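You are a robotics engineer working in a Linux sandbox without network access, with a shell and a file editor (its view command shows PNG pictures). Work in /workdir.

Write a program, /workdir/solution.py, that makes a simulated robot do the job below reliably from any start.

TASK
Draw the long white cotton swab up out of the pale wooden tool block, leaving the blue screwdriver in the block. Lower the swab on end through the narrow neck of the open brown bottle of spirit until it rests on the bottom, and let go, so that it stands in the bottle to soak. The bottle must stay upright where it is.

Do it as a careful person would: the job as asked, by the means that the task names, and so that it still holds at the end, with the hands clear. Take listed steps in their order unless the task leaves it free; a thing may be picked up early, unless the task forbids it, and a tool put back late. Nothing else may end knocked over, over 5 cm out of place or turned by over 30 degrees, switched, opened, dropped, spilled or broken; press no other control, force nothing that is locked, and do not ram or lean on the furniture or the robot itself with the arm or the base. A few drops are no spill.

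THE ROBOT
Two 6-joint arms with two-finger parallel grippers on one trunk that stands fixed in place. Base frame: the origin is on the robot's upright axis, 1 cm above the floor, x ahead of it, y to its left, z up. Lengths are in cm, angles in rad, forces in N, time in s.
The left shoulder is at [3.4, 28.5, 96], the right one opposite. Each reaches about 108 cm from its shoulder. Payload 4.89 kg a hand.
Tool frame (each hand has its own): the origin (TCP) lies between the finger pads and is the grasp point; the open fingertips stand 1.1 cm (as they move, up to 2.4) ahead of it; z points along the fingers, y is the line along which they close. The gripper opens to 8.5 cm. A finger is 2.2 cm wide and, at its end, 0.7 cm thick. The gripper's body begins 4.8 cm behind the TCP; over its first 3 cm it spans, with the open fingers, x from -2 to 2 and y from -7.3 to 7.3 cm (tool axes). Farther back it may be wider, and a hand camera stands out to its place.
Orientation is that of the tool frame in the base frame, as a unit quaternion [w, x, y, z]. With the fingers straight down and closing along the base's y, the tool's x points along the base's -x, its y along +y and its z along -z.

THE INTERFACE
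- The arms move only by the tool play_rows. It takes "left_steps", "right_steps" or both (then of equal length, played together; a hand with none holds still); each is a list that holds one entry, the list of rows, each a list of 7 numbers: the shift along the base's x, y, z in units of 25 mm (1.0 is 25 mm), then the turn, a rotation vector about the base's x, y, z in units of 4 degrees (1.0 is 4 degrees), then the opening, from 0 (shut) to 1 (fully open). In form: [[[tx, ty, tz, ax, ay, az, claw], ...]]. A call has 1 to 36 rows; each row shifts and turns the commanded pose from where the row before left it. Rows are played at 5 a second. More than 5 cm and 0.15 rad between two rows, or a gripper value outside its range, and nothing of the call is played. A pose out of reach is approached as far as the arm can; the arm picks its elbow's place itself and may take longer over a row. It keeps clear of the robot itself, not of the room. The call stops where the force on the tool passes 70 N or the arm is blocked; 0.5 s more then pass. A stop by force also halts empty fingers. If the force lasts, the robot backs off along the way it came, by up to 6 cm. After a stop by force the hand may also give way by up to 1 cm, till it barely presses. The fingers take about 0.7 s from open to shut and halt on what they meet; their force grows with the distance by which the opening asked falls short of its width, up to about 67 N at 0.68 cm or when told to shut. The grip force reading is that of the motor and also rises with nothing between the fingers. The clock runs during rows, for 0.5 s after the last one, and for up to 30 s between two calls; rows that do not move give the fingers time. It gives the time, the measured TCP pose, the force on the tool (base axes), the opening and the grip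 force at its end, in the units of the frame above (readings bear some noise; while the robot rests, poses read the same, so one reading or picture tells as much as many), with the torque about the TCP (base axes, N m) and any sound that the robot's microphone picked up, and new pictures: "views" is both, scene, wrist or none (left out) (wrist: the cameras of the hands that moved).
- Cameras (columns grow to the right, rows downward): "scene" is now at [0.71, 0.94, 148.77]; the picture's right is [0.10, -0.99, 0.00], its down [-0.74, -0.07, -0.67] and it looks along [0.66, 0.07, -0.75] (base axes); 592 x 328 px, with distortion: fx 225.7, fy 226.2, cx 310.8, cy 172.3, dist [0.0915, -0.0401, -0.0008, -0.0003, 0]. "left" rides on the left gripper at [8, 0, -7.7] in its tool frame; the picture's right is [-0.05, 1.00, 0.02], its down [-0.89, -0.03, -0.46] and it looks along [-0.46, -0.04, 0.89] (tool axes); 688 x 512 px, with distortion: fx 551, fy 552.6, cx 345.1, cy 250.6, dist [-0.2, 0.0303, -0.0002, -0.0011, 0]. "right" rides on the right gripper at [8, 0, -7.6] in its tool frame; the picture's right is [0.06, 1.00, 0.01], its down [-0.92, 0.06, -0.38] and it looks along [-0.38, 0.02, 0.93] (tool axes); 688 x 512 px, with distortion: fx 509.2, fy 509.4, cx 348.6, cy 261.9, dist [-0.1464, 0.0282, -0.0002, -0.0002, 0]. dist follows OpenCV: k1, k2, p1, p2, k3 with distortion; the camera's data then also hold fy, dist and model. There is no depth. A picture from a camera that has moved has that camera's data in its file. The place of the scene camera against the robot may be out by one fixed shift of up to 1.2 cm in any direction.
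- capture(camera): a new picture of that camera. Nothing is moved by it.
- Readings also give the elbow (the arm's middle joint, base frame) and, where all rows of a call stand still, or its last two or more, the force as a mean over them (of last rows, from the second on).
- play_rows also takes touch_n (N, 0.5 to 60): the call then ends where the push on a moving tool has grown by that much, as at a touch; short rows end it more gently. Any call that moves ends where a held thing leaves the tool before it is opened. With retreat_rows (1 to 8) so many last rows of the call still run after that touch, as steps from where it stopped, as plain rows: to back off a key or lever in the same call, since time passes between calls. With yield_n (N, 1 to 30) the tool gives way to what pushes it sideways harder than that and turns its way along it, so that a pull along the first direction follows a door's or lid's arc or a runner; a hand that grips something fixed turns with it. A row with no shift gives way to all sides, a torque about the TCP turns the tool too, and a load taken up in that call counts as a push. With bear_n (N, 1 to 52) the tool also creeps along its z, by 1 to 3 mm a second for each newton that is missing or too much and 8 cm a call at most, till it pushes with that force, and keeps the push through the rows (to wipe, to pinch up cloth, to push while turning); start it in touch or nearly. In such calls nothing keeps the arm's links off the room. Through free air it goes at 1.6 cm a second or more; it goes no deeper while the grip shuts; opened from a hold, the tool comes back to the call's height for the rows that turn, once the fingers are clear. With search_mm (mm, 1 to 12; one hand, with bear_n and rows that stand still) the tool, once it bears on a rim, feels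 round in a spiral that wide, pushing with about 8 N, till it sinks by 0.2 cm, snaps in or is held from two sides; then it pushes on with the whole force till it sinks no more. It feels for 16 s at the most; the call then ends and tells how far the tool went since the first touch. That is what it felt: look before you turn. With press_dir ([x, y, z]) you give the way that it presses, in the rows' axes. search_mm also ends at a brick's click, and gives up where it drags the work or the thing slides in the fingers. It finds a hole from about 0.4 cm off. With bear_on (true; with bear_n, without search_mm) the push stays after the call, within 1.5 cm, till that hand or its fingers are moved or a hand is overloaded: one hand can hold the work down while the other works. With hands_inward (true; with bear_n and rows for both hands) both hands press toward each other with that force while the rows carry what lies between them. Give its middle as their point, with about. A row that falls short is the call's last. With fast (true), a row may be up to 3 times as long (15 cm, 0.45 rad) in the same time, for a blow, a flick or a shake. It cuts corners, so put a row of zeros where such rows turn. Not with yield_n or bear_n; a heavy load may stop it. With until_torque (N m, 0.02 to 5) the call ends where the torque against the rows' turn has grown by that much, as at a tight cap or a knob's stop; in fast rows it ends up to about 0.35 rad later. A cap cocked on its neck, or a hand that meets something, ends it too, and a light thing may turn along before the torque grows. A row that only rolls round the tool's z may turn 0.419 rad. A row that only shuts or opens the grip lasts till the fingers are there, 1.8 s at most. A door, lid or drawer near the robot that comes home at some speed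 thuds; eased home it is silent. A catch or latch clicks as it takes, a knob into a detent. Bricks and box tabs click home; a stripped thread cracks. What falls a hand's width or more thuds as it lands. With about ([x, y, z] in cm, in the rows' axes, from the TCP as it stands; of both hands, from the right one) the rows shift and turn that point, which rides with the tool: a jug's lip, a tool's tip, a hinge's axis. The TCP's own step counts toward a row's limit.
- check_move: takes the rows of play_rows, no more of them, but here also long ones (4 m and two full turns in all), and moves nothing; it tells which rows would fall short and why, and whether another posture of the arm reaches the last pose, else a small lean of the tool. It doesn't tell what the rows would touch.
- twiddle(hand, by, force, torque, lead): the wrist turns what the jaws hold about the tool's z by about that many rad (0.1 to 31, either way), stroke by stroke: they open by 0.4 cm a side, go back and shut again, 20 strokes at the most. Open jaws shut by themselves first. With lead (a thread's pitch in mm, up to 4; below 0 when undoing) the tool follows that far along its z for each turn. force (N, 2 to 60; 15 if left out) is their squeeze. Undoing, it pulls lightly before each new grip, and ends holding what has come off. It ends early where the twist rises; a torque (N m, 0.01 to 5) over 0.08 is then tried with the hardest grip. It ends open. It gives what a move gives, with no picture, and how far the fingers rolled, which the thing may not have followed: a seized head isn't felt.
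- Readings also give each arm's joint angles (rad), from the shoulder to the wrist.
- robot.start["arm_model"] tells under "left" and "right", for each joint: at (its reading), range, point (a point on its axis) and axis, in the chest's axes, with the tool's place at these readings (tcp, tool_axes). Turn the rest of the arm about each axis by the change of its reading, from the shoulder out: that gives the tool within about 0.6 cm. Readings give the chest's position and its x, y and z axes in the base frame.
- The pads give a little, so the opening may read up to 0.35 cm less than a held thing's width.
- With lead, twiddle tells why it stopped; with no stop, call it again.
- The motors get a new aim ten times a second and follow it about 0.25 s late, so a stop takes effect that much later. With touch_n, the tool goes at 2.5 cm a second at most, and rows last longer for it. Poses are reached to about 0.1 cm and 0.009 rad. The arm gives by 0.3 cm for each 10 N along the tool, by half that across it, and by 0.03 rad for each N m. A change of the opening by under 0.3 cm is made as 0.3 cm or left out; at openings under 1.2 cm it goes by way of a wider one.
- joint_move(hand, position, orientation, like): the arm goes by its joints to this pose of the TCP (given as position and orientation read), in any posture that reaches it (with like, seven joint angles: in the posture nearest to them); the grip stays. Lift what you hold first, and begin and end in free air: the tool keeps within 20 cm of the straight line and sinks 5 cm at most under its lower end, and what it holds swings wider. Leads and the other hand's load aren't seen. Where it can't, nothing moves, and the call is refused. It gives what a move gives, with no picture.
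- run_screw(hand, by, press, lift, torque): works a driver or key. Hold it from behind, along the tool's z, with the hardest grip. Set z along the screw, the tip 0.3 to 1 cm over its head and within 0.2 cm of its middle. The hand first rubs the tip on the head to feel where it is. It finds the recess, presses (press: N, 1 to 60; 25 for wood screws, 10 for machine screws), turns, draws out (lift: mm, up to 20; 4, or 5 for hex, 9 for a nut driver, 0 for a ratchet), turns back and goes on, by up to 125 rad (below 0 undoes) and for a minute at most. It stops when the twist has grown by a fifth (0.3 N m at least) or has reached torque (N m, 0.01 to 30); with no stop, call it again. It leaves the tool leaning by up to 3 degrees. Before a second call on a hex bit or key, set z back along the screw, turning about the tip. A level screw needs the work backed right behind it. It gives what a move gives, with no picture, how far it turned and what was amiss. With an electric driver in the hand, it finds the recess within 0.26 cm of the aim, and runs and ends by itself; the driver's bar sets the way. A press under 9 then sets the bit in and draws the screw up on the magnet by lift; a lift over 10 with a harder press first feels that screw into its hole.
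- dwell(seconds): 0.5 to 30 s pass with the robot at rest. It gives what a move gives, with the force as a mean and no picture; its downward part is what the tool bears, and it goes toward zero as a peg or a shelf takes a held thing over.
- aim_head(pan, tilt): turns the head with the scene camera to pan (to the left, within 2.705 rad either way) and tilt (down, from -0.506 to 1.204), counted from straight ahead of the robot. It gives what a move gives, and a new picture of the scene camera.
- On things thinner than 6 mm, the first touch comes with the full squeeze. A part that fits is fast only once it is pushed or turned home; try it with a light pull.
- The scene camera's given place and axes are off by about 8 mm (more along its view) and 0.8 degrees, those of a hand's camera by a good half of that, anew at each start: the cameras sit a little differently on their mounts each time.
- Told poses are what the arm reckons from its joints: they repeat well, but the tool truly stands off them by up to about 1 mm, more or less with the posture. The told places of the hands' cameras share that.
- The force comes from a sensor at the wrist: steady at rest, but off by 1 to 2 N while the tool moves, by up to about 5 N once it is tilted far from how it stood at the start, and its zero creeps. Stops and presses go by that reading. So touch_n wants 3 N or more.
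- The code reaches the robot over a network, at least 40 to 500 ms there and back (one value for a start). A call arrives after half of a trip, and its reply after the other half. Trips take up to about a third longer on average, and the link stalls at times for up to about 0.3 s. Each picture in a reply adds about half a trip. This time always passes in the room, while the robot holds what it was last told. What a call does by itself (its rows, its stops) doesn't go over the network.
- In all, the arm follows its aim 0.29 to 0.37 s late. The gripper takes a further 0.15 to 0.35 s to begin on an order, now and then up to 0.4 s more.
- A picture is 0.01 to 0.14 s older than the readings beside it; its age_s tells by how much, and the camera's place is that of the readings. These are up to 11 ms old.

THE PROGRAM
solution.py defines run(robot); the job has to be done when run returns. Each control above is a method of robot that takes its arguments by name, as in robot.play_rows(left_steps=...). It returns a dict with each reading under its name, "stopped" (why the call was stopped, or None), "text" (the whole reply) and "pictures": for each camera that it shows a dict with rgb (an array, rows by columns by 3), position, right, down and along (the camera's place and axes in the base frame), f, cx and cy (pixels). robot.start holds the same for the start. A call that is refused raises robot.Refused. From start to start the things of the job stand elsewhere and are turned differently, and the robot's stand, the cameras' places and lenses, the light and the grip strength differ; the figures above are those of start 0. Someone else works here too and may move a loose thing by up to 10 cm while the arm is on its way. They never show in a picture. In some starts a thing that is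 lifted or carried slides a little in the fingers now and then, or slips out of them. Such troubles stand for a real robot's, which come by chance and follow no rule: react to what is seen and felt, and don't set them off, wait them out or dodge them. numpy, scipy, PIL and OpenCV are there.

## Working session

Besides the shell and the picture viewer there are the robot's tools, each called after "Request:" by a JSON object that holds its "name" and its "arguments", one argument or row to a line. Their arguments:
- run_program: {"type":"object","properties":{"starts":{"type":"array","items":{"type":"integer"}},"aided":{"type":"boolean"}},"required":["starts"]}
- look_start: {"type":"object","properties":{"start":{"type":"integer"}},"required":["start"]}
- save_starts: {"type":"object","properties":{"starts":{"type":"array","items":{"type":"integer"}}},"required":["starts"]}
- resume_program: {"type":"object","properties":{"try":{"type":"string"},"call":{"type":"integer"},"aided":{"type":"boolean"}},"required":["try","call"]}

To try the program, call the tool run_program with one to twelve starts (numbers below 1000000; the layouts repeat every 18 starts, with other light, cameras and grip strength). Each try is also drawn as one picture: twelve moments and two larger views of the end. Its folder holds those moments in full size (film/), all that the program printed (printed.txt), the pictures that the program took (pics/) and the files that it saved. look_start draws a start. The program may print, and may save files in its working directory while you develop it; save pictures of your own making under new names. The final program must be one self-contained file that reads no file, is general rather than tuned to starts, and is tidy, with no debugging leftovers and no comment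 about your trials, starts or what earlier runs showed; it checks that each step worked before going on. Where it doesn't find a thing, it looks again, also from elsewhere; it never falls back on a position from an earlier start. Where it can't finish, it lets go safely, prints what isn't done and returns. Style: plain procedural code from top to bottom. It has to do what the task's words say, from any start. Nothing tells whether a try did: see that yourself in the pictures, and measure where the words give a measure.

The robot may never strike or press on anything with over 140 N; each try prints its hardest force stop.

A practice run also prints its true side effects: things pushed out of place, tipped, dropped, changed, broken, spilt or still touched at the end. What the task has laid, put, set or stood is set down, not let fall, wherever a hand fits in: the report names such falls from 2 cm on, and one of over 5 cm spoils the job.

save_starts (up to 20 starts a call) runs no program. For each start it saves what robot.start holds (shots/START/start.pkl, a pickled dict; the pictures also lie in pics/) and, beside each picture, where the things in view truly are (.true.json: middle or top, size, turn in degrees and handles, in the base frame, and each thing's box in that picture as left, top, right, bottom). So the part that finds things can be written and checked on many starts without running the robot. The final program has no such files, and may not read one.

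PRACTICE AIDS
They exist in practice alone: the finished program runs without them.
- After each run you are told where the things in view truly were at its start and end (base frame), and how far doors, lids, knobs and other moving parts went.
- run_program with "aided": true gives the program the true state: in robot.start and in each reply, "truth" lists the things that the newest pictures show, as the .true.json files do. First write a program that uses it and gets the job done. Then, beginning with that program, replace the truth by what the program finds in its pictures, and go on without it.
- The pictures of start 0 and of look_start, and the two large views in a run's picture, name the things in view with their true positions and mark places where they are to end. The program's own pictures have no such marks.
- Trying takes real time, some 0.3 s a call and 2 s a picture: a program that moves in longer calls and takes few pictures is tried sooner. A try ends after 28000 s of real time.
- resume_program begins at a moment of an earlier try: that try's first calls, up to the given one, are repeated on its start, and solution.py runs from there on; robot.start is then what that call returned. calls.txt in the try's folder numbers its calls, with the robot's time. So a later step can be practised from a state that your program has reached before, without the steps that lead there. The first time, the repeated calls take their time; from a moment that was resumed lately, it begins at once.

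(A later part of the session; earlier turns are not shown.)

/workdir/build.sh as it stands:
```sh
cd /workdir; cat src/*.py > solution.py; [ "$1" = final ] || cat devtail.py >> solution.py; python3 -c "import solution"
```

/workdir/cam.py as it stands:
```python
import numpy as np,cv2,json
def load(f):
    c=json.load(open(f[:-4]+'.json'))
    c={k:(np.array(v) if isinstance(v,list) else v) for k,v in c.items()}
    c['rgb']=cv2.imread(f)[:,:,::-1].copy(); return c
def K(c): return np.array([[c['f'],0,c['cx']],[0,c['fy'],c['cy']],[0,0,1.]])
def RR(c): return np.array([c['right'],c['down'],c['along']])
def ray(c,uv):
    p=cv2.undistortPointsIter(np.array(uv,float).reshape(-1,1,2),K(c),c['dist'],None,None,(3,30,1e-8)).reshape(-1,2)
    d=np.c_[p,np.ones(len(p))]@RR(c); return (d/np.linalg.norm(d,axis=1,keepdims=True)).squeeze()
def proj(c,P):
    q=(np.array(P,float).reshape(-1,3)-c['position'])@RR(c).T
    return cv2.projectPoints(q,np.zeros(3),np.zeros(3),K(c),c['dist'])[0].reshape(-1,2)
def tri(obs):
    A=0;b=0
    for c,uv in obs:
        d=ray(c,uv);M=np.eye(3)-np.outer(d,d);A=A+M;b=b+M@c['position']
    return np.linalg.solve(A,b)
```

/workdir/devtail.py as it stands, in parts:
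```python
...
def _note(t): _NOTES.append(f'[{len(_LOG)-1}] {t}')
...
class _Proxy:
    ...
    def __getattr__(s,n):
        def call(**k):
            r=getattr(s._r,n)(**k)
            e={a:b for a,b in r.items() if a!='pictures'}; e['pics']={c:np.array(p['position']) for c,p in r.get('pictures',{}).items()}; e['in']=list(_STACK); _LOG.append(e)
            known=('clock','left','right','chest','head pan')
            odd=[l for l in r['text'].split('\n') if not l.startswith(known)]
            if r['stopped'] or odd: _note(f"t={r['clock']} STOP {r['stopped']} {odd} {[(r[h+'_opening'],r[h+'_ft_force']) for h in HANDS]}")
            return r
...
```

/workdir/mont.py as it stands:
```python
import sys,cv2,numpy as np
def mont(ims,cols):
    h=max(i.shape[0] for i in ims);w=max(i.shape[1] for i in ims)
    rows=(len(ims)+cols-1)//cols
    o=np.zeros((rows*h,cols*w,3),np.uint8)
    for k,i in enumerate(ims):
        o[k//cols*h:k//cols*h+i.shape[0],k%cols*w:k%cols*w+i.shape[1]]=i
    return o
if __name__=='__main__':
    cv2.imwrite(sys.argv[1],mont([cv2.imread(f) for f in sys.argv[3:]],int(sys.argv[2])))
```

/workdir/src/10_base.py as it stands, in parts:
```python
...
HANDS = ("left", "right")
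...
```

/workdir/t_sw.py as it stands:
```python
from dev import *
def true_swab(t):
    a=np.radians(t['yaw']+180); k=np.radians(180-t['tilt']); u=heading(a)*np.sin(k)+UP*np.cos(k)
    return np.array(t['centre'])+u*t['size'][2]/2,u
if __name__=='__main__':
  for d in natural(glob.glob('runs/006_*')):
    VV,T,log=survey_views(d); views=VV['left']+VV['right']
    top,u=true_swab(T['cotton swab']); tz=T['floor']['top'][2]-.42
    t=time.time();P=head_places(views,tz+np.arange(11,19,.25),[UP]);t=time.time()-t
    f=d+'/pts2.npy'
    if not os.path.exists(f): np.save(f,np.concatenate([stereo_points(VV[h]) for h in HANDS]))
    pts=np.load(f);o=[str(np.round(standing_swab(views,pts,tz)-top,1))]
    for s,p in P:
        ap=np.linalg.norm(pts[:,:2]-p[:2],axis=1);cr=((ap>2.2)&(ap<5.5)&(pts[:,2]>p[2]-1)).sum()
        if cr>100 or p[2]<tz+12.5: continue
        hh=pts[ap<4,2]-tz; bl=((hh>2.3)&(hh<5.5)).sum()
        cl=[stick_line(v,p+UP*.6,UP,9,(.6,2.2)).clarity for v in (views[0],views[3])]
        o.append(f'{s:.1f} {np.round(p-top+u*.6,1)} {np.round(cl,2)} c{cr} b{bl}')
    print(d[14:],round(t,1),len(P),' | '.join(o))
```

```bash
cd /workdir && cat dev.py; grep -n "def true_swab" -A14 t_sw.py; python3 -c "
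import pickle
L=pickle.load(open('runs/007_start0/log.pkl','rb'))
print(L[0].keys())
for t in L[20].get('truth',[]): print(t)
"
```

```text
import glob,json,pickle,os,time,sys
import cam
for f in sorted(glob.glob('/workdir/src/*.py')): exec(compile(open(f).read(),f,'exec'))
from mont import mont
def load_run(d):
    log=pickle.load(open(d+'/log.pkl','rb'))
    T={}
    for r in log:
        for t in r.get('truth',[]):
            if 'centre' in t: T[t['name']+(str(t['size']) if t['name']=='book' else '')]=t
            elif t['name']=='spirit bottle': T['floor']=t
    return log,T
def survey_views(d,cal=True):
    log,T=load_run(d); V={}
    for h in HANDS:
        arm=SimpleNamespace(hand=h,camera_error=np.zeros(3))
        mk=lambda:[make_view(arm,dict(r,pictures={h:cam.load(f)})) for r,f in zip(log[2:5],sorted(glob.glob(f'{d}/pics/*_{h}.png'))[1:4])]
        if cal:
            f=f'{d}/cal_{h}.npy'
            if not os.path.exists(f): np.save(f,camera_error(mk(),log[2][h+'_opening']))
            arm.camera_error=np.load(f)
        V[h]=mk()
    return V,T,log
def up(im): return np.ascontiguousarray(np.clip(im,0,255).astype(np.uint8)[::-1,::-1,::-1])
def natural(fs): return sorted(fs,key=lambda f:(f.split('_start')[0],int(f.split('_start')[1].split('/')[0])))
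2:def true_swab(t):
3-    a=np.radians(t['yaw']+180); k=np.radians(180-t['tilt']); u=heading(a)*np.sin(k)+UP*np.cos(k)
4-    return np.array(t['centre'])+u*t['size'][2]/2,u
5-if __name__=='__main__':
6-  for d in natural(glob.glob('runs/006_*')):
7-    VV,T,log=survey_views(d); views=VV['left']+VV['right']
8-    top,u=true_swab(T['cotton swab']); tz=T['floor']['top'][2]-.42
9-    t=time.time();P=head_places(views,tz+np.arange(11,19,.25),[UP]);t=time.time()-t
10-    f=d+'/pts2.npy'
11-    if not os.path.exists(f): np.save(f,np.concatenate([stereo_points(VV[h]) for h in HANDS]))
12-    pts=np.load(f);o=[str(np.round(standing_swab(views,pts,tz)-top,1))]
13-    for s,p in P:
14-        ap=np.linalg.norm(pts[:,:2]-p[:2],axis=1);cr=((ap>2.2)&(ap<5.5)&(pts[:,2]>p[2]-1)).sum()
15-        if cr>100 or p[2]<tz+12.5: continue
16-        hh=pts[ap<4,2]-tz; bl=((hh>2.3)&(hh<5.5)).sum()
dict_keys(['stopped', 'text', 'clock', 'left_position', 'left_orientation', 'left_ft_force', 'left_ft_torque', 'left_opening', 'left_grip_force', 'left_joint angles', 'left_elbow', 'right_position', 'right_orientation', 'right_ft_force', 'right_ft_torque', 'right_opening', 'right_grip_force', 'right_joint angles', 'right_elbow', 'chest position', 'chest axes', 'head pan, tilt', 'truth', 'arm_model'])
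{'name': 'cotton swab', 'centre': [84.2, -14.1, 100.5], 'size': [0.5, 0.5, 15.5], 'yaw': 113.0, 'tilt': 180, 'foot_top_z': [92.7, 108.2]}
{'name': 'spirit bottle', 'top': [84.0, -14.1, 77.5], 'size': [3.4, 3.4], 'yaw': -106.0}
{'name': 'spirit bottle', 'centre': [84.0, -14.1, 83.6], 'size': [5.1, 5.1, 13.0], 'yaw': -106.0, 'tilt': 0, 'foot_top_z': [77.1, 90.1]}
{'name': 'small screwdriver', 'centre': [98.1, 11.0, 83.9], 'size': [1.3, 1.2, 11.9], 'yaw': -34.0, 'tilt': 0, 'foot_top_z': [77.9, 89.8]}
{'name': 'wooden tool block', 'centre': [94.1, 8.1, 79.2], 'size': [5.2, 13.2, 4.1], 'yaw': -54.0, 'tilt': 0, 'foot_top_z': [77.1, 81.2]}
{'name': 'spirit bottle cap', 'centre': [101.5, -34.0, 77.9], 'size': [3.0, 3.0, 1.7], 'yaw': -21.0, 'tilt': 0, 'foot_top_z': [77.1, 78.7]}
{'name': 'toothbrush', 'centre': [86.5, 13.9, 78.0], 'size': [20.7, 1.7, 1.8], 'yaw': 60.0, 'tilt': 0, 'foot_top_z': [77.1, 78.9], 'handles': [[84.4, 10.3, 77.6]]}
```

```bash
cd /workdir && ls runs/007_start0/pics | grep png | tr '\n' ' '; python3 - <<'E'
import glob,json
out=[]
for s in range(36):
    for f in glob.glob(f'shots/{s}/**/*scene.true.json',recursive=True):
        T=json.load(open(f))
        T=T if isinstance(T,list) else T.get('things',T)
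        for t in T:
            if t['name']=='cotton swab': out.append((s,t['tilt']))
print(out)
E
cat m2.py
```

```text
000_left.png 000_right.png 000_scene.png 002_left.png 003_right.png 005_left.png 005_right.png 006_left.png 006_right.png 009_left.png 010_left.png 012_left.png 013_left.png 024_left.png 024_right.png 027_left.png 027_right.png 029_left.png 029_right.png 033_left.png 033_right.png 044_left.png 044_right.png [(0, 172), (1, 172), (2, 172), (3, 172), (4, 172), (5, 172), (6, 172), (8, 172), (9, 172), (10, 172), (11, 172), (12, 172), (14, 172), (15, 172), (16, 172), (17, 172), (18, 172), (20, 172), (21, 172), (22, 172), (23, 172), (24, 172), (25, 172), (27, 172), (28, 172), (29, 172), (30, 172), (31, 172), (32, 172), (33, 172), (34, 172), (35, 172)]
import sys,cv2,glob
from mont import mont
out,cols,sc=sys.argv[1],int(sys.argv[2]),float(sys.argv[3])
ims=[]
for f in sys.argv[4:]:
    i=cv2.resize(cv2.imread(f),None,fx=sc,fy=sc,interpolation=cv2.INTER_AREA)
    if 'scene' not in f and 'film' not in f: i=i[::-1,::-1].copy()
    cv2.putText(i,f.replace('runs/','').replace('/pics','')[:-4],(3,12),0,.4,(0,255,0),1); ims.append(i)
cv2.imwrite(out,mont(ims,cols))
```

View /workdir/runs/007_start0/film.png

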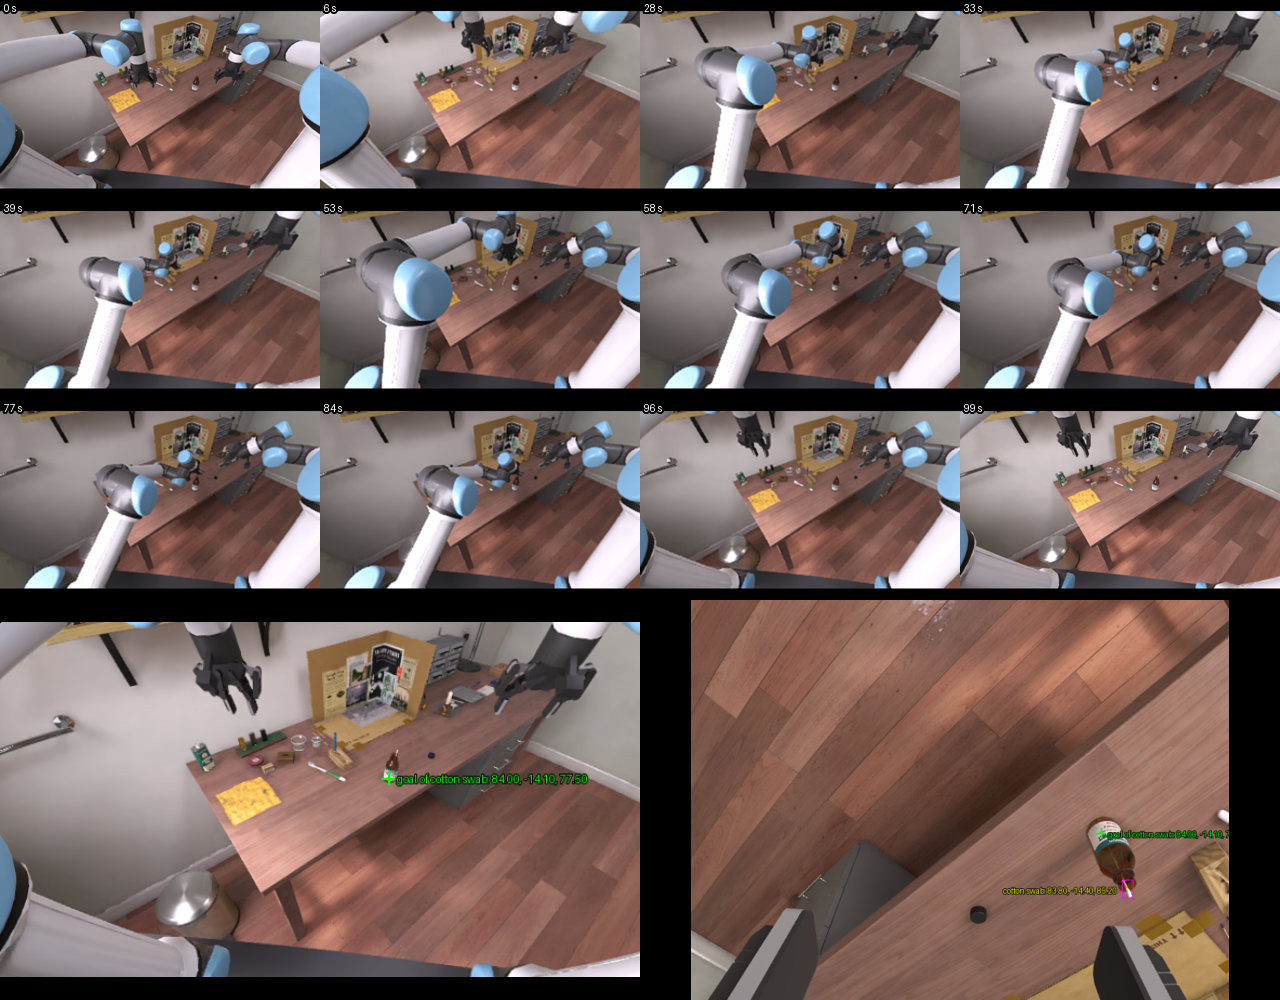

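```bash
cd /workdir && python3 m2.py tmp/a.png 2 1 runs/007_start0/pics/010_left.png runs/007_start0/pics/029_right.png runs/007_start0/pics/029_left.png runs/007_start0/pics/044_right.png
```

```text
(no output)
```

View /workdir/tmp/a.png

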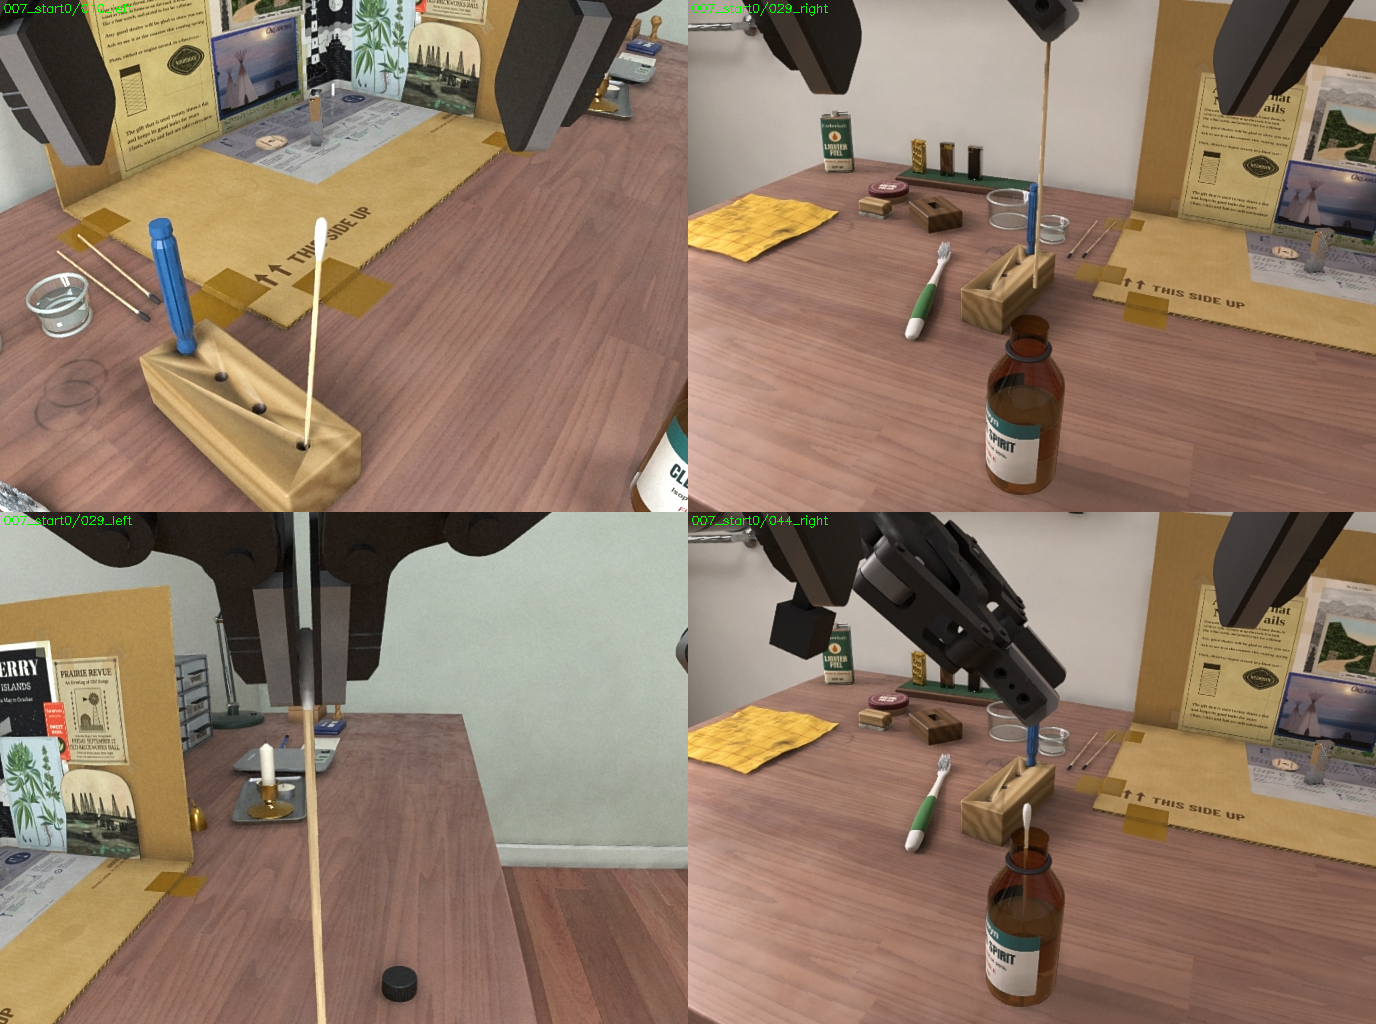

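```bash
cd /workdir && python3 - <<'E'
import re
s=open('devtail.py').read()
s=s.replace("""_note(f"t={r['clock']} STOP {r['stopped']} {odd} {[(r[h+'_opening'],r[h+'_ft_force']) for h in HANDS]}")""",
"""_note(f"t={r['clock']} STOP {[(r[h+'_opening'],r[h+'_ft_force']) for h in HANDS]} {[o[:130] for o in odd]}")""")
open('devtail.py','w').write(s)
E
sh build.sh
cat > an.py <<'E'
import sys,glob,pickle,numpy as np
from scipy.spatial.transform import Rotation
def natural(fs): return sorted(fs,key=lambda f:(f.split('_start')[0],int(f.split('_start')[1].split('/')[0].split('_')[0])))
def heading(a): return np.array([np.cos(a),np.sin(a),0])
UP=np.array([0,0,1.])
def true_swab(t):
    a=np.radians(t['yaw']+180); k=np.radians(180-t['tilt']); u=heading(a)*np.sin(k)+UP*np.cos(k)
    return np.array(t['centre'])+u*t['size'][2]/2,u,t['size'][2]
def pose_of(r,h):
    w,x,y,z=r[h+'_orientation']; return np.array(r[h+'_position']),Rotation.from_quat([x,y,z,w]).as_matrix()
R=lambda x,n=1:np.round(x,n).tolist()
if __name__=='__main__':
  for d in natural(glob.glob(f'runs/{sys.argv[1]}*')):
    try: L=pickle.load(open(d+'/log.pkl','rb'))
    except Exception as e: print(d,'no log',open(d+'/printed.txt').read()[-300:]); continue
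    T={};o=[];prev={}
    for i,r in enumerate(L):
        for t in r.get('truth',[]) if (r.get('pics') or i==0) else []:
            if 'centre' in t:
                T[t['name']]=t
                if t['name'] not in('cotton swab','book'):
                    if t['name'] in prev and np.linalg.norm(np.array(prev[t['name']])-t['centre'])>.5: o.append(f"[{i}]MOVED {t['name']} {R(np.array(t['centre'])-prev[t['name']])}")
                    prev[t['name']]=t['centre']
        for name,res,mouth,held in r.get('ev',[]):
            if name=='plan_grip' and not any('arm=' in x for x in o): o.append(res.split(' held')[0][1:])
            if name=='measure_swab' and 'cotton swab' in T:
                top,u,l=true_swab(T['cotton swab']); o.append(f"sw{R(res['top']-top)} {np.degrees(np.arccos(min(1,res['axis']@u))):.0f}°")
            if name=='measure_bottle' and 'spirit bottle' in T:
                b=T['spirit bottle']; o.append(f"mo{R(mouth-[*b['centre'][:2],b['foot_top_z'][1]])}")
            if name=='measure_hold' and 'cotton swab' in T and held:
                s=T['cotton swab'];b=T['spirit bottle'];p,A=pose_of(r,held[0][0])
                o.append(f"hov{R(np.array(s['centre'][:2])-b['centre'][:2])}t{s['tilt']} ez{(p+A@held[0][1]['end'])[2]-s['foot_top_z'][0]:.1f}")
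            if name=='lower_to_bottom': o.append(f"F{[r[h+'_ft_force'][2] for h,_ in held]} tilt{[round(np.degrees(np.arccos(-pose_of(r,h)[1][2,2]))) for h,_ in held]}")
    print(d[5:],f"t={L[-1]['clock']:.0f} n={len(L)}",' '.join(o).replace(', ',','),'|',open(d+'/printed.txt').read().strip().replace('\n',' / ')[-400:])
E
python3 an.py 007
```

```text
007_start0 t=99 n=34 merit=6.63 arm=left [7]MOVED sooty swab [2.3,-1.0,0.0] [8]MOVED sooty swab [-2.3,1.0,0.0] [8]MOVED sooty swab [2.3,-1.0,0.0] [9]MOVED sooty swab [-2.3,1.0,0.0] [9]MOVED sooty swab [2.3,-1.0,0.0] sw[0.0,0.1,0.1] 0° [10]MOVED sooty swab [-2.3,1.0,0.0] [10]MOVED sooty swab [2.3,-1.0,0.0] mo[0.1,0.1,-0.1] hov[0.2,0.0]t179 ez-0.2 hov[0.2,0.0]t180 ez-0.2 F[-0.1] tilt[44] | The swab stands in the bottle.
```

Request:
{"name": "run_program", "arguments": {
  "starts": [1,2,3,4,5,6,7,8,9],
  "aided": true
}}

```text
start 1: the program ran to its end; ended at 92 s after 31 calls; force stops 0; side effects: none; picture: runs/008_start1/film.png
truly, at the start (base frame, cm): cotton swab middle [90.6, 4.4, 80.6], turned 117.0 degrees; spirit bottle top [77.8, -15.5, 73.3], turned -53.0 degrees; spirit bottle middle [77.8, -15.5, 78.9], turned -53.0 degrees; yellow polishing cloth middle [72.6, 40.9, 73.0], its own corners [[59.6, 42.0, 73.0], [71.0, 28.3, 73.0], [84.9, 39.7, 73.0], [73.4, 53.5, 73.0]], 100% lying open
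truly, at the end (base frame, cm): cotton swab middle [77.4, -15.4, 80.5], turned 105.0 degrees; spirit bottle top [77.8, -15.5, 73.3], turned -53.0 degrees
truly, parts that move: black enamel lighter snuffer lid turns from 0 (shut) to 95 (open) degrees: -0 at the start, -0 to -0 on the way, -0 at the end
The swab stands in the bottle.

start 2: the program ran to its end; ended at 95 s after 32 calls; force stops 0; side effects: none; picture: runs/008_start2/film.png
truly, at the start (base frame, cm): cotton swab middle [88.5, -0.5, 79.3], turned 131.0 degrees; spirit bottle top [74.8, -4.8, 72.1], turned -31.0 degrees; yellow polishing cloth middle [69.0, 36.1, 71.8], its own corners [[56.2, 37.4, 71.8], [67.3, 23.6, 71.8], [81.2, 34.6, 71.8], [70.2, 48.4, 71.8]], 100% lying open; book middle [84.7, -21.6, 81.3], turned -171.0 degrees; felt polishing block middle [85.7, 32.2, 72.9], turned -71.0 degrees; toothbrush middle [83.7, 12.7, 72.4], turned 2.0 degrees; spirit bottle cap middle [93.9, -38.2, 72.4], turned -52.0 degrees; polish tin lid middle [89.7, 39.9, 73.3], turned -13.0 degrees; metal polish tin middle [89.7, 39.9, 72.5], turned -13.0 degrees; spirit bottle middle [74.8, -4.8, 77.7], turned -31.0 degrees; filling cradle middle [96.2, 28.5, 73.0], turned -57.0 degrees; small screwdriver middle [94.8, 6.1, 77.9], turned -29.0 degrees; brass barley lighter snuffer lid middle [96.0, 46.7, 78.7], turned to -0.0 degrees (shut 0.0, open 95.0); ribbed steel lighter snuffer lid middle [99.4, 42.7, 78.7], turned to -0.0 degrees (shut 0.0, open 95.0); brass barley lighter middle [96.4, 46.5, 76.0], turned -60.0 degrees; wooden tool block middle [91.4, 3.0, 73.6], turned -49.0 degrees
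truly, at the end (base frame, cm): cotton swab middle [74.8, -5.3, 79.2], turned 134.0 degrees; spirit bottle top [74.8, -4.8, 72.1], turned -31.0 degrees; magnifying glass middle [96.2, 40.3, 123.1], turned -40.0 degrees
truly, parts that move: brass barley lighter snuffer lid turns from 0 (shut) to 95 (open) degrees: -0 at the start, -0 to -0 on the way, -0 at the end; ribbed steel lighter snuffer lid turns from 0 (shut) to 95 (open) degrees: -0 at the start, -0 to -0 on the way, -0 at the end; chrome diamond lighter snuffer lid turns from 0 (shut) to 95 (open) degrees: -0 at the start, -0 to -0 on the way, -0 at the end; black enamel lighter snuffer lid turns from 0 (shut) to 95 (open) degrees: -0 at the start, -0 to -0 on the way, -0 at the end
The swab stands in the bottle.

start 3: the program ran to its end; ended at 133 s after 43 calls; force stops 0; side effects: none; picture: runs/008_start3/film.png
truly, at the start (base frame, cm): cotton swab middle [84.4, 9.5, 90.6], turned 122.0 degrees; spirit bottle top [79.9, -6.5, 82.4], turned -17.0 degrees; spirit bottle middle [79.9, -6.5, 88.8], turned -17.0 degrees; yellow polishing cloth middle [57.9, 47.2, 82.1], its own corners [[43.3, 46.6, 82.1], [58.0, 32.9, 82.1], [71.8, 47.6, 82.1], [57.1, 61.3, 82.1]], 100% lying open
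truly, at the end (base frame, cm): cotton swab middle [75.4, -8.6, 82.2], turned -1.0 degrees; spirit bottle top [79.9, -6.5, 82.4], turned -17.0 degrees
truly, parts that move: black enamel lighter snuffer lid turns from 0 (shut) to 95 (open) degrees: -0 at the start, -0 to -0 on the way, -0 at the end
Setback: the swab was not seen standing in the bottle.
Setback: neither hand has room to take the swab to the bottle.

start 4: the program ran to its end; ended at 108 s after 32 calls; force stops 0; side effects: none; picture: runs/008_start4/film.png
truly, at the start (base frame, cm): cotton swab middle [91.0, 0.5, 89.0], turned 153.0 degrees; spirit bottle top [96.5, -21.8, 80.8], turned 4.0 degrees; book middle [74.6, -10.1, 91.0], turned -162.0 degrees; spirit bottle middle [96.5, -21.8, 87.1], turned 4.0 degrees
truly, at the end (base frame, cm): cotton swab middle [96.6, -21.4, 88.8], turned 105.0 degrees; spirit bottle top [96.5, -21.8, 80.8], turned 4.0 degrees
truly, parts that move: chrome diamond lighter snuffer lid turns from 0 (shut) to 95 (open) degrees: -0 at the start, -0 to -0 on the way, -0 at the end
The swab stands in the bottle.

start 5: the program ran to its end; ended at 105 s after 33 calls; force stops 0; side effects: none; picture: runs/008_start5/film.png
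truly, at the start (base frame, cm): cotton swab middle [94.8, -1.2, 81.4], turned 120.0 degrees; spirit bottle top [92.5, -35.0, 74.0], turned -100.0 degrees; yellow polishing cloth middle [75.5, 35.6, 73.7], its own corners [[62.4, 37.0, 73.7], [73.6, 22.8, 73.7], [87.9, 34.0, 73.7], [76.7, 48.2, 73.7]], 100% lying open; spirit bottle middle [92.5, -35.0, 79.7], turned -100.0 degrees; felt polishing block middle [93.6, 31.1, 74.9], turned -21.0 degrees; toothbrush middle [95.9, 11.5, 74.4], turned 19.0 degrees
truly, at the end (base frame, cm): cotton swab middle [92.1, -35.2, 81.3], turned 99.0 degrees; spirit bottle top [92.5, -35.0, 74.0], turned -100.0 degrees
truly, parts that move: black enamel lighter snuffer lid turns from 0 (shut) to 95 (open) degrees: -0 at the start, -0 to -0 on the way, -0 at the end
The swab stands in the bottle.

start 6: the program ran to its end; ended at 87 s after 31 calls; force stops 0; side effects: none; picture: runs/008_start6/film.png
truly, at the start (base frame, cm): cotton swab middle [88.6, 22.6, 87.2], turned 126.0 degrees; spirit bottle top [84.7, 1.7, 79.2], turned 119.0 degrees; book middle [67.5, 20.1, 88.9], turned 156.0 degrees; yellow polishing cloth middle [60.2, 56.5, 78.8], its own corners [[46.0, 55.1, 78.9], [61.1, 42.6, 78.8], [73.8, 57.7, 78.9], [58.6, 70.2, 78.9]], 100% lying open; spirit bottle middle [84.7, 1.7, 85.4], turned 119.0 degrees; toothbrush middle [83.7, 36.2, 79.7], turned 41.0 degrees; felt polishing block middle [80.0, 55.4, 80.2], turned -31.0 degrees
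truly, at the end (base frame, cm): cotton swab middle [84.4, 2.0, 87.0], turned 147.0 degrees; spirit bottle top [84.7, 1.7, 79.2], turned 119.0 degrees; book middle [67.5, 20.1, 88.9], turned 156.0 degrees
The swab stands in the bottle.

start 7: the program ran to its end; ended at 89 s after 31 calls; force stops 0; side effects: none; picture: runs/008_start7/film.png
truly, at the start (base frame, cm): spirit bottle top [76.4, -1.5, 79.8], turned -115.0 degrees; pen pot middle [70.2, 21.4, 84.5], turned -177.0 degrees; yellow polishing cloth middle [66.4, 42.3, 79.4], its own corners [[52.1, 43.0, 79.5], [65.3, 28.3, 79.4], [80.1, 41.5, 79.5], [66.9, 56.2, 79.4]], 100% lying open; spirit bottle middle [76.4, -1.5, 86.0], turned -115.0 degrees; toothbrush middle [83.9, 15.7, 80.2], turned 42.0 degrees; book middle [92.4, -15.9, 91.9], turned -45.0 degrees
truly, at the end (base frame, cm): cotton swab middle [76.9, -1.7, 87.7], turned 130.0 degrees; spirit bottle top [76.4, -1.5, 79.8], turned -115.0 degrees; pen pot middle [70.2, 21.4, 84.5], turned -177.0 degrees
The swab stands in the bottle.

start 8: the program ran to its end; ended at 67 s after 19 calls; force stops 0; side effects: swab is still touched; picture: runs/008_start8/film.png
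truly, at the start (base frame, cm): cotton swab middle [70.5, -54.5, 88.0], turned 111.0 degrees; spirit bottle top [65.8, -94.0, 80.0], turned 132.0 degrees; book middle [53.4, -60.3, 89.9], turned -4.0 degrees
truly, at the end (base frame, cm): cotton swab middle [56.6, -86.8, 102.9], turned 107.0 degrees; spirit bottle top [65.8, -94.0, 80.0], turned 132.0 degrees; spirit bottle middle [65.8, -94.0, 86.2], turned 132.0 degrees; spirit bottle cap middle [54.0, -91.9, 80.4], turned -122.0 degrees; book middle [53.4, -60.3, 89.9], turned -4.0 degrees
Setback: the free hand cannot get a sight of the bottle.

start 9: the program ran to its end; ended at 104 s after 37 calls; force stops 0; side effects: none; picture: runs/008_start9/film.png
truly, at the start (base frame, cm): cotton swab middle [87.2, 7.3, 79.9], turned 126.0 degrees; spirit bottle top [82.8, -17.8, 72.6], turned -105.0 degrees; spirit bottle middle [82.8, -17.8, 78.3], turned -105.0 degrees; book middle [73.1, -2.0, 82.7], turned 35.0 degrees; yellow polishing cloth middle [66.7, 43.1, 72.3], its own corners [[53.6, 43.4, 72.3], [66.0, 30.3, 72.3], [79.2, 42.7, 72.3], [66.8, 55.8, 72.3]], 100% lying open; felt polishing block middle [83.9, 41.1, 73.5], turned -35.0 degrees; toothbrush middle [84.6, 18.4, 73.0], turned 22.0 degrees; spirit bottle cap middle [99.0, -29.7, 73.0], turned 6.0 degrees; polish tin lid middle [89.9, 45.5, 73.7], turned -47.0 degrees; small screwdriver middle [94.3, 13.3, 78.5], turned -34.0 degrees; metal polish tin middle [89.9, 45.5, 73.0], turned -47.0 degrees; filling cradle middle [93.8, 36.5, 73.5], turned -47.0 degrees; magnifying glass middle [93.9, 49.9, 124.5], turned -35.0 degrees; book middle [107.2, -20.5, 82.9], turned 150.0 degrees; wooden tool block middle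 [90.5, 10.6, 74.1], turned -54.0 degrees
truly, at the end (base frame, cm): cotton swab middle [82.5, -17.5, 79.8], turned -179.0 degrees; spirit bottle top [82.8, -17.8, 72.6], turned -105.0 degrees
Setback: the swab was not seen standing in the bottle.
The swab stands in the bottle.
```

```bash
cd /workdir && sed -i "s/not in('cotton swab','book')/in('spirit bottle','wooden tool block','small screwdriver')/" an.py && python3 an.py 008; grep -v bottles_in runs/008_start3/notes.txt | cut -c1-230 | tail -42
```

```text
008_start1 t=92 n=32 merit=7.31 arm=left sw[0.0,0.1,0.1] 1° mo[-0.3,0.1,0.0] hov[-0.3,0.2]t180 ez-0.1 F[1.9] tilt[35] | The swab stands in the bottle.
008_start2 t=95 n=33 merit=7.37 arm=right sw[-0.0,-0.1,0.1] 0° mo[-0.0,-0.1,-0.2] hov[-0.1,0.0]t179 ez-0.2 F[1.5] tilt[31] | The swab stands in the bottle.
008_start3 t=133 n=44 merit=7.31 arm=left sw[0.1,0.1,-0.1] 1° mo[0.0,0.3,-0.1] hov[0.0,0.4]t180 ez0.3 hov[-0.5,-0.6]t179 ez-1.3 hov[-1.0,-1.3]t178 ez-1.4 F[-1.1] tilt[36] | Setback: the swab was not seen standing in the bottle. / Setback: neither hand has room to take the swab to the bottle.
008_start4 t=108 n=33 merit=5.60 arm=right sw[-0.0,0.2,-0.2] 0° mo[-0.0,0.0,-0.2] hov[-0.1,-0.1]t179 ez-0.4 F[0.2] tilt[40] | The swab stands in the bottle.
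008_start5 t=104 n=34 merit=6.69 arm=right sw[0.0,0.1,0.0] 1° mo[0.0,-0.1,0.2] hov[-0.2,-0.1]t176 ez0.1 hov[0.3,-0.2]t180 ez0.1 F[0.3] tilt[31] | The swab stands in the bottle.
008_start6 t=87 n=32 merit=7.33 arm=left sw[-0.1,0.0,0.0] 0° mo[0.2,-0.0,-0.2] hov[0.2,0.0]t180 ez-0.4 F[1.3] tilt[30] | The swab stands in the bottle.
008_start7 t=89 n=32 merit=6.75 arm=left sw[-0.1,-0.0,0.0] 0° mo[-0.0,0.1,0.1] hov[-0.1,0.1]t179 ez0.0 F[-0.4] tilt[36] | The swab stands in the bottle.
008_start8 t=67 n=20 merit=7.73 arm=right sw[-0.0,0.1,0.2] 0° | Setback: the free hand cannot get a sight of the bottle.
008_start9 t=104 n=38 merit=6.01 arm=right sw[-0.1,-0.1,0.3] 1° mo[0.1,-0.2,0.1] hov[0.0,-0.3]t179 ez0.0 F[0.2] tilt[35] | Setback: the swab was not seen standing in the bottle. / The swab stands in the bottle.
[5] survey -> {top=[84.86, 8.89, 98.36] axis=[0.0, 0.0, 1.0]} ([79.76, -6.06, 95.3], 13.29, 82.01)
[5] plan_grip -> {merit=7.31 arm=left held={top=[-0.24, 0.0, 0.91] end=[8.79, 0.0, 13.81]}} 
[7] head_near -> [85.04, 8.73, 98.74] 
[7] stick_line -> {view=view:left clarity=0.98 top=[85.07, 8.75, 98.54] end=[84.94, 8.68, 85.94]} 
[8] head_near -> [85.01, 8.75, 98.64] 
[8] stick_line -> {view=view:left clarity=0.98 top=[85.0, 8.69, 98.54] end=None} 
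[9] head_near -> [85.04, 8.8, 98.6] 
[9] stick_line -> {view=view:left clarity=0.78 top=[85.07, 8.69, 98.5] end=None} 
[9] swab_between -> ([85.09, 8.69, 98.49], [0.08, -0.13, 0.99], 0.03) 
[9] measure_swab -> {top=[85.09, 8.69, 98.49] axis=[0.08, -0.13, 0.99]} 
[9] plan_grip -> {merit=7.29 arm=left held={top=[-0.24, 0.0, 0.91] end=[8.97, 0.0, 14.07]}} 
[10] head_near -> [85.12, 8.66, 98.53] 
[14] take_swab -> left 
[17] measure_bottle -> -0.58 ([79.95, -6.19, 95.45], 13.29, 82.01)
[19] fit_bottle -> ([79.77, -6.48, 95.65], 0.92) 
[19] stick_line -> {view=view:left clarity=0.82 top=None end=[80.65, -5.1, 99.29]} 
[19] stick_line -> {view=view:right clarity=0.75 top=None end=[79.78, -6.12, 98.99]} 
[19] measure_hold -> True {top=[-0.39, 0.95, 0.57] end=[8.93, 1.34, 13.65]}
[21] fit_bottle -> ([79.76, -6.49, 95.66], 0.92) 
[21] stick_line -> {view=view:left clarity=0.88 top=None end=[80.36, -5.45, 99.24]} 
[21] stick_line -> {view=view:right clarity=0.73 top=None end=[79.95, -6.11, 96.84]} 
[21] measure_hold -> True {top=[0.56, 1.68, 1.84] end=[9.89, 2.18, 14.91]}
[23] fit_bottle -> ([79.78, -6.47, 95.65], 0.89) 
[23] stick_line -> {view=view:left clarity=0.84 top=None end=[80.1, -5.69, 100.05]} 
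[23] stick_line -> {view=view:right clarity=0.70 top=None end=[79.83, -6.22, 98.26]} 
[23] measure_hold -> True {top=[0.53, 2.08, 1.81] end=[9.88, 2.79, 14.85]}
[23] centre_over_mouth -> True 
[26] stick_line -> {view=view:left clarity=0.98 top=None end=[80.1, -5.93, 96.71]} 
[26] stick_line -> {view=view:right clarity=0.78 top=[79.89, -6.2, 107.11] end=None} 
[26] fit_bottle -> ([79.78, -6.46, 95.64], 0.91) 
[26] enter_neck -> True 
[30] lower_to_bottom -> None 
[31] t=86.4 STOP [(4.28, [0.7, 0.8, -2.2]), (8.51, [-0.6, 0.4, 1.7])] ['heard: thud']
[33] fit_bottle -> ([79.79, -6.46, 95.64], 0.92) 
[33] head_near -> None 
[33] let_go -> False 
[37] standing_swab -> [150.52, 4.99, 98.9] 
[41] standing_swab -> None 
[41] survey -> {top=[150.52, 4.99, 98.9] axis=[0.0, 0.0, 1.0]} ([79.81, -6.07, 95.35], 13.30, 81.93)
[41] plan_grip !! neither hand has room to take the swab to the bottle
[41] take_swab !! neither hand has room to take the swab to the bottle
[43] cpu 28
```

```bash
cd /workdir && head -2 runs/008_start3/notes.txt; ls runs/008_start3/pics | grep png | tr '\n' ' '; python3 m2.py tmp/a.png 2 0.9 $(ls runs/008_start3/pics/*.png | sed -n '16,17p;22,23p')
```

```text
[5] camera_error -> [0.53, 0.1, -0.17] 
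[5] camera_error -> [-0.2, 0.17, 0.08] 
000_left.png 000_right.png 000_scene.png 002_left.png 003_right.png 005_left.png 005_right.png 006_left.png 006_right.png 009_left.png 010_left.png 012_left.png 013_left.png 023_left.png 023_right.png 025_left.png 025_right.png 028_left.png 028_right.png 030_left.png 030_right.png 035_left.png 035_right.png 045_left.png 045_right.png 046_left.png 048_right.png 049_left.png 049_right.png 050_left.png 050_right.png 052_left.png 054_right.png 055_left.png 055_right.png 056_left.png 056_right.png 
```

View /workdir/tmp/a.png

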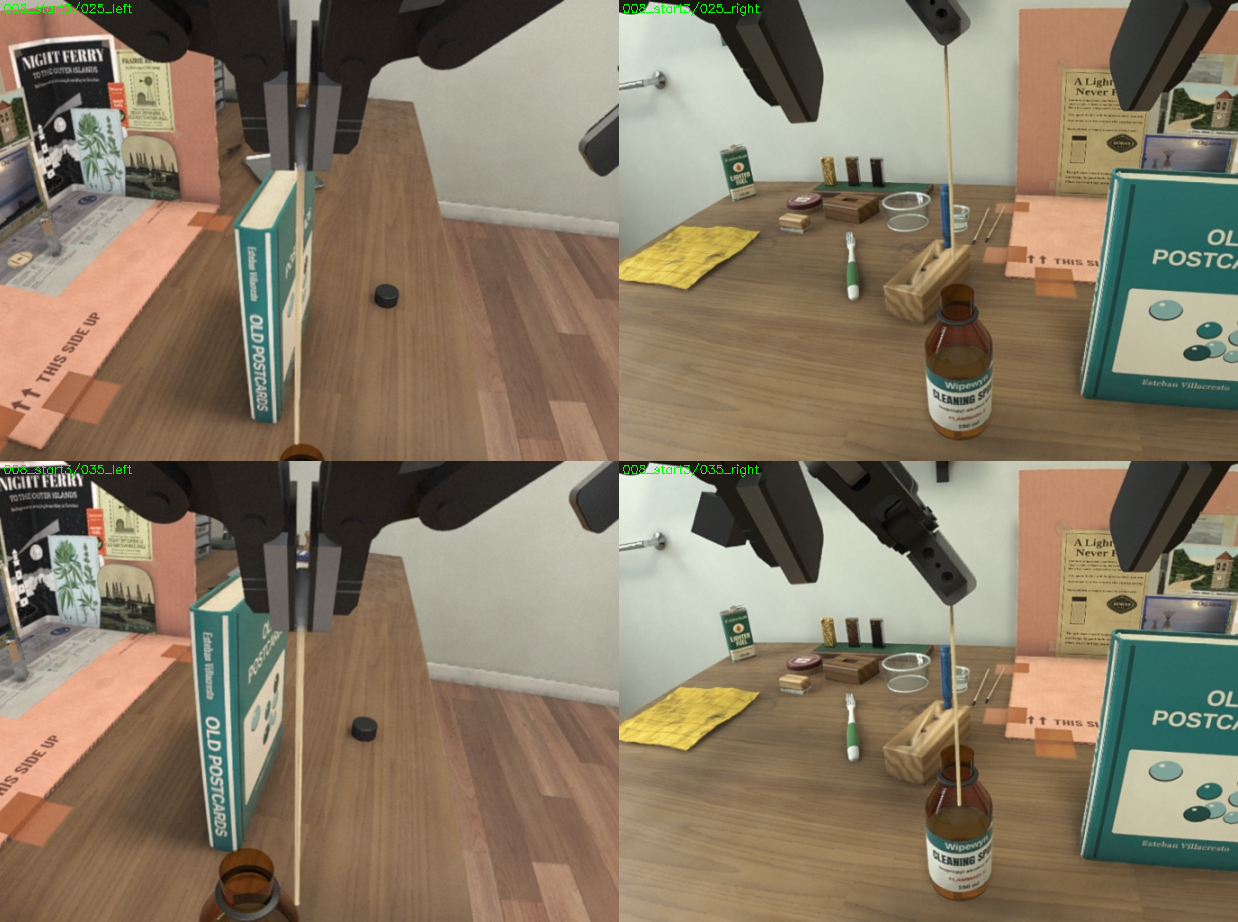

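```bash
cd /workdir && grep -h "measure_hold\|plan_grip" runs/008_start[1245679]/notes.txt | cut -c1-130; grep -v bottles_in runs/008_start9/notes.txt | cut -c1-200 | tail -16; tail -5 runs/008_start8/notes.txt | cut -c1-200; python3 m2.py tmp/a.png 2 0.9 $(ls runs/008_start9/pics/*.png | sed -n '20,21p')  $(ls runs/008_start8/pics/*.png | sed -n '4,5p')
```

```text
[5] plan_grip -> {merit=7.31 arm=left held={top=[-0.24, 0.0, 0.91] end=[7.93, 0.0, 12.58]}} 
[9] plan_grip -> {merit=7.16 arm=left held={top=[-0.24, 0.0, 0.91] end=[8.0, 0.0, 12.69]}} 
[19] measure_hold -> True {top=[0.01, 0.09, 0.87] end=[8.25, -0.03, 12.65]}
[5] plan_grip -> {merit=7.37 arm=right held={top=[-0.2, 0.0, 0.88] end=[6.8, 0.0, 13.0]}} 
[9] plan_grip -> {merit=7.41 arm=right held={top=[-0.2, 0.0, 0.88] end=[7.1, 0.0, 13.52]}} 
[20] measure_hold -> True {top=[-0.31, -0.07, 0.84] end=[7.18, 0.03, 13.36]}
[5] plan_grip -> {merit=5.60 arm=right held={top=[-0.29, 0.0, 0.94] end=[9.68, 0.0, 12.81]}} 
[9] plan_grip -> {merit=5.62 arm=right held={top=[-0.29, 0.0, 0.94] end=[10.03, 0.0, 13.24]}} 
[20] measure_hold -> True {top=[-0.03, 0.01, 1.11] end=[10.21, -0.09, 13.48]}
[5] plan_grip -> {merit=6.69 arm=right held={top=[-0.24, 0.0, 0.91] end=[8.07, 0.0, 12.79]}} 
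[9] plan_grip -> {merit=6.70 arm=right held={top=[-0.24, 0.0, 0.91] end=[8.03, 0.0, 12.73]}} 
[19] measure_hold -> True {top=[0.54, 0.11, 0.34] end=[7.81, 0.15, 12.8]}
[21] measure_hold -> True {top=[0.52, 0.11, 0.32] end=[7.85, 0.12, 12.75]}
[5] plan_grip -> {merit=7.33 arm=left held={top=[-0.2, 0.0, 0.88] end=[7.3, 0.0, 13.87]}} 
[9] plan_grip -> {merit=7.19 arm=left held={top=[-0.2, 0.0, 0.88] end=[7.78, 0.0, 14.71]}} 
[19] measure_hold -> True {top=[-0.27, 0.08, 0.99] end=[7.7, 0.05, 14.83]}
[5] plan_grip -> {merit=6.75 arm=left held={top=[-0.24, 0.0, 0.91] end=[8.93, 0.0, 14.01]}} 
[9] plan_grip -> {merit=6.73 arm=left held={top=[-0.24, 0.0, 0.91] end=[8.75, 0.0, 13.75]}} 
[19] measure_hold -> True {top=[-0.17, 0.02, 0.98] end=[9.07, -0.05, 13.66]}
[5] plan_grip -> {merit=6.01 arm=right held={top=[-0.2, 0.0, 0.88] end=[6.67, 0.0, 12.79]}} 
[10] plan_grip -> {merit=5.94 arm=right held={top=[-0.24, 0.0, 0.91] end=[7.99, 0.0, 12.67]}} 
[21] measure_hold -> True {top=[0.04, -0.05, 1.19] end=[8.33, -0.13, 12.91]}
[21] stick_line -> {view=view:right clarity=0.76 top=None end=None} 
[21] measure_hold -> True {top=[0.04, -0.05, 1.19] end=[8.33, -0.13, 12.91]}
[21] centre_over_mouth -> True 
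[24] stick_line -> {view=view:left clarity=0.96 top=[82.96, -17.94, 93.99] end=None} 
[24] stick_line -> {view=view:right clarity=0.86 top=None end=None} 
[24] fit_bottle -> ([82.54, -17.7, 84.69], 0.84) 
[24] enter_neck -> True 
[27] t=75.9 STOP [(8.53, [-1.2, 1.3, -0.4]), (0.31, [1.9, -0.8, 0.8])] ["stopped in row 17 (right hand): the force on the tool changed by as much as was asked; the commanded pose now lies on the row's
[28] t=77.3 STOP [(8.53, [-1.2, 1.4, -0.4]), (0.31, [1.5, -0.2, 0.2])] ["stopped in row 4 (right hand): the force on the tool changed by as much as was asked; the commanded pose now lies on the row's 
[28] lower_to_bottom -> None 
[31] fit_bottle -> ([82.55, -17.7, 84.67], 0.85) 
[31] head_near -> None 
[31] let_go -> False 
[35] standing_swab -> [82.35, -17.53, 86.62] 
[35] survey -> {top=[82.35, -17.53, 86.62] axis=[0.0, 0.0, 1.0]} ([82.83, -18.25, 84.42], 11.90, 72.52)
[37] cpu 20
[13] plan_grip -> {merit=7.80 arm=right held={top=[-0.11, 0.0, 0.84] end=[5.34, 0.0, 15.79]}} 
[14] head_near -> [70.82, -55.39, 95.97] 
[18] take_swab -> right 
[19] measure_bottle !! the free hand cannot get a sight of the bottle
[19] cpu 18
```

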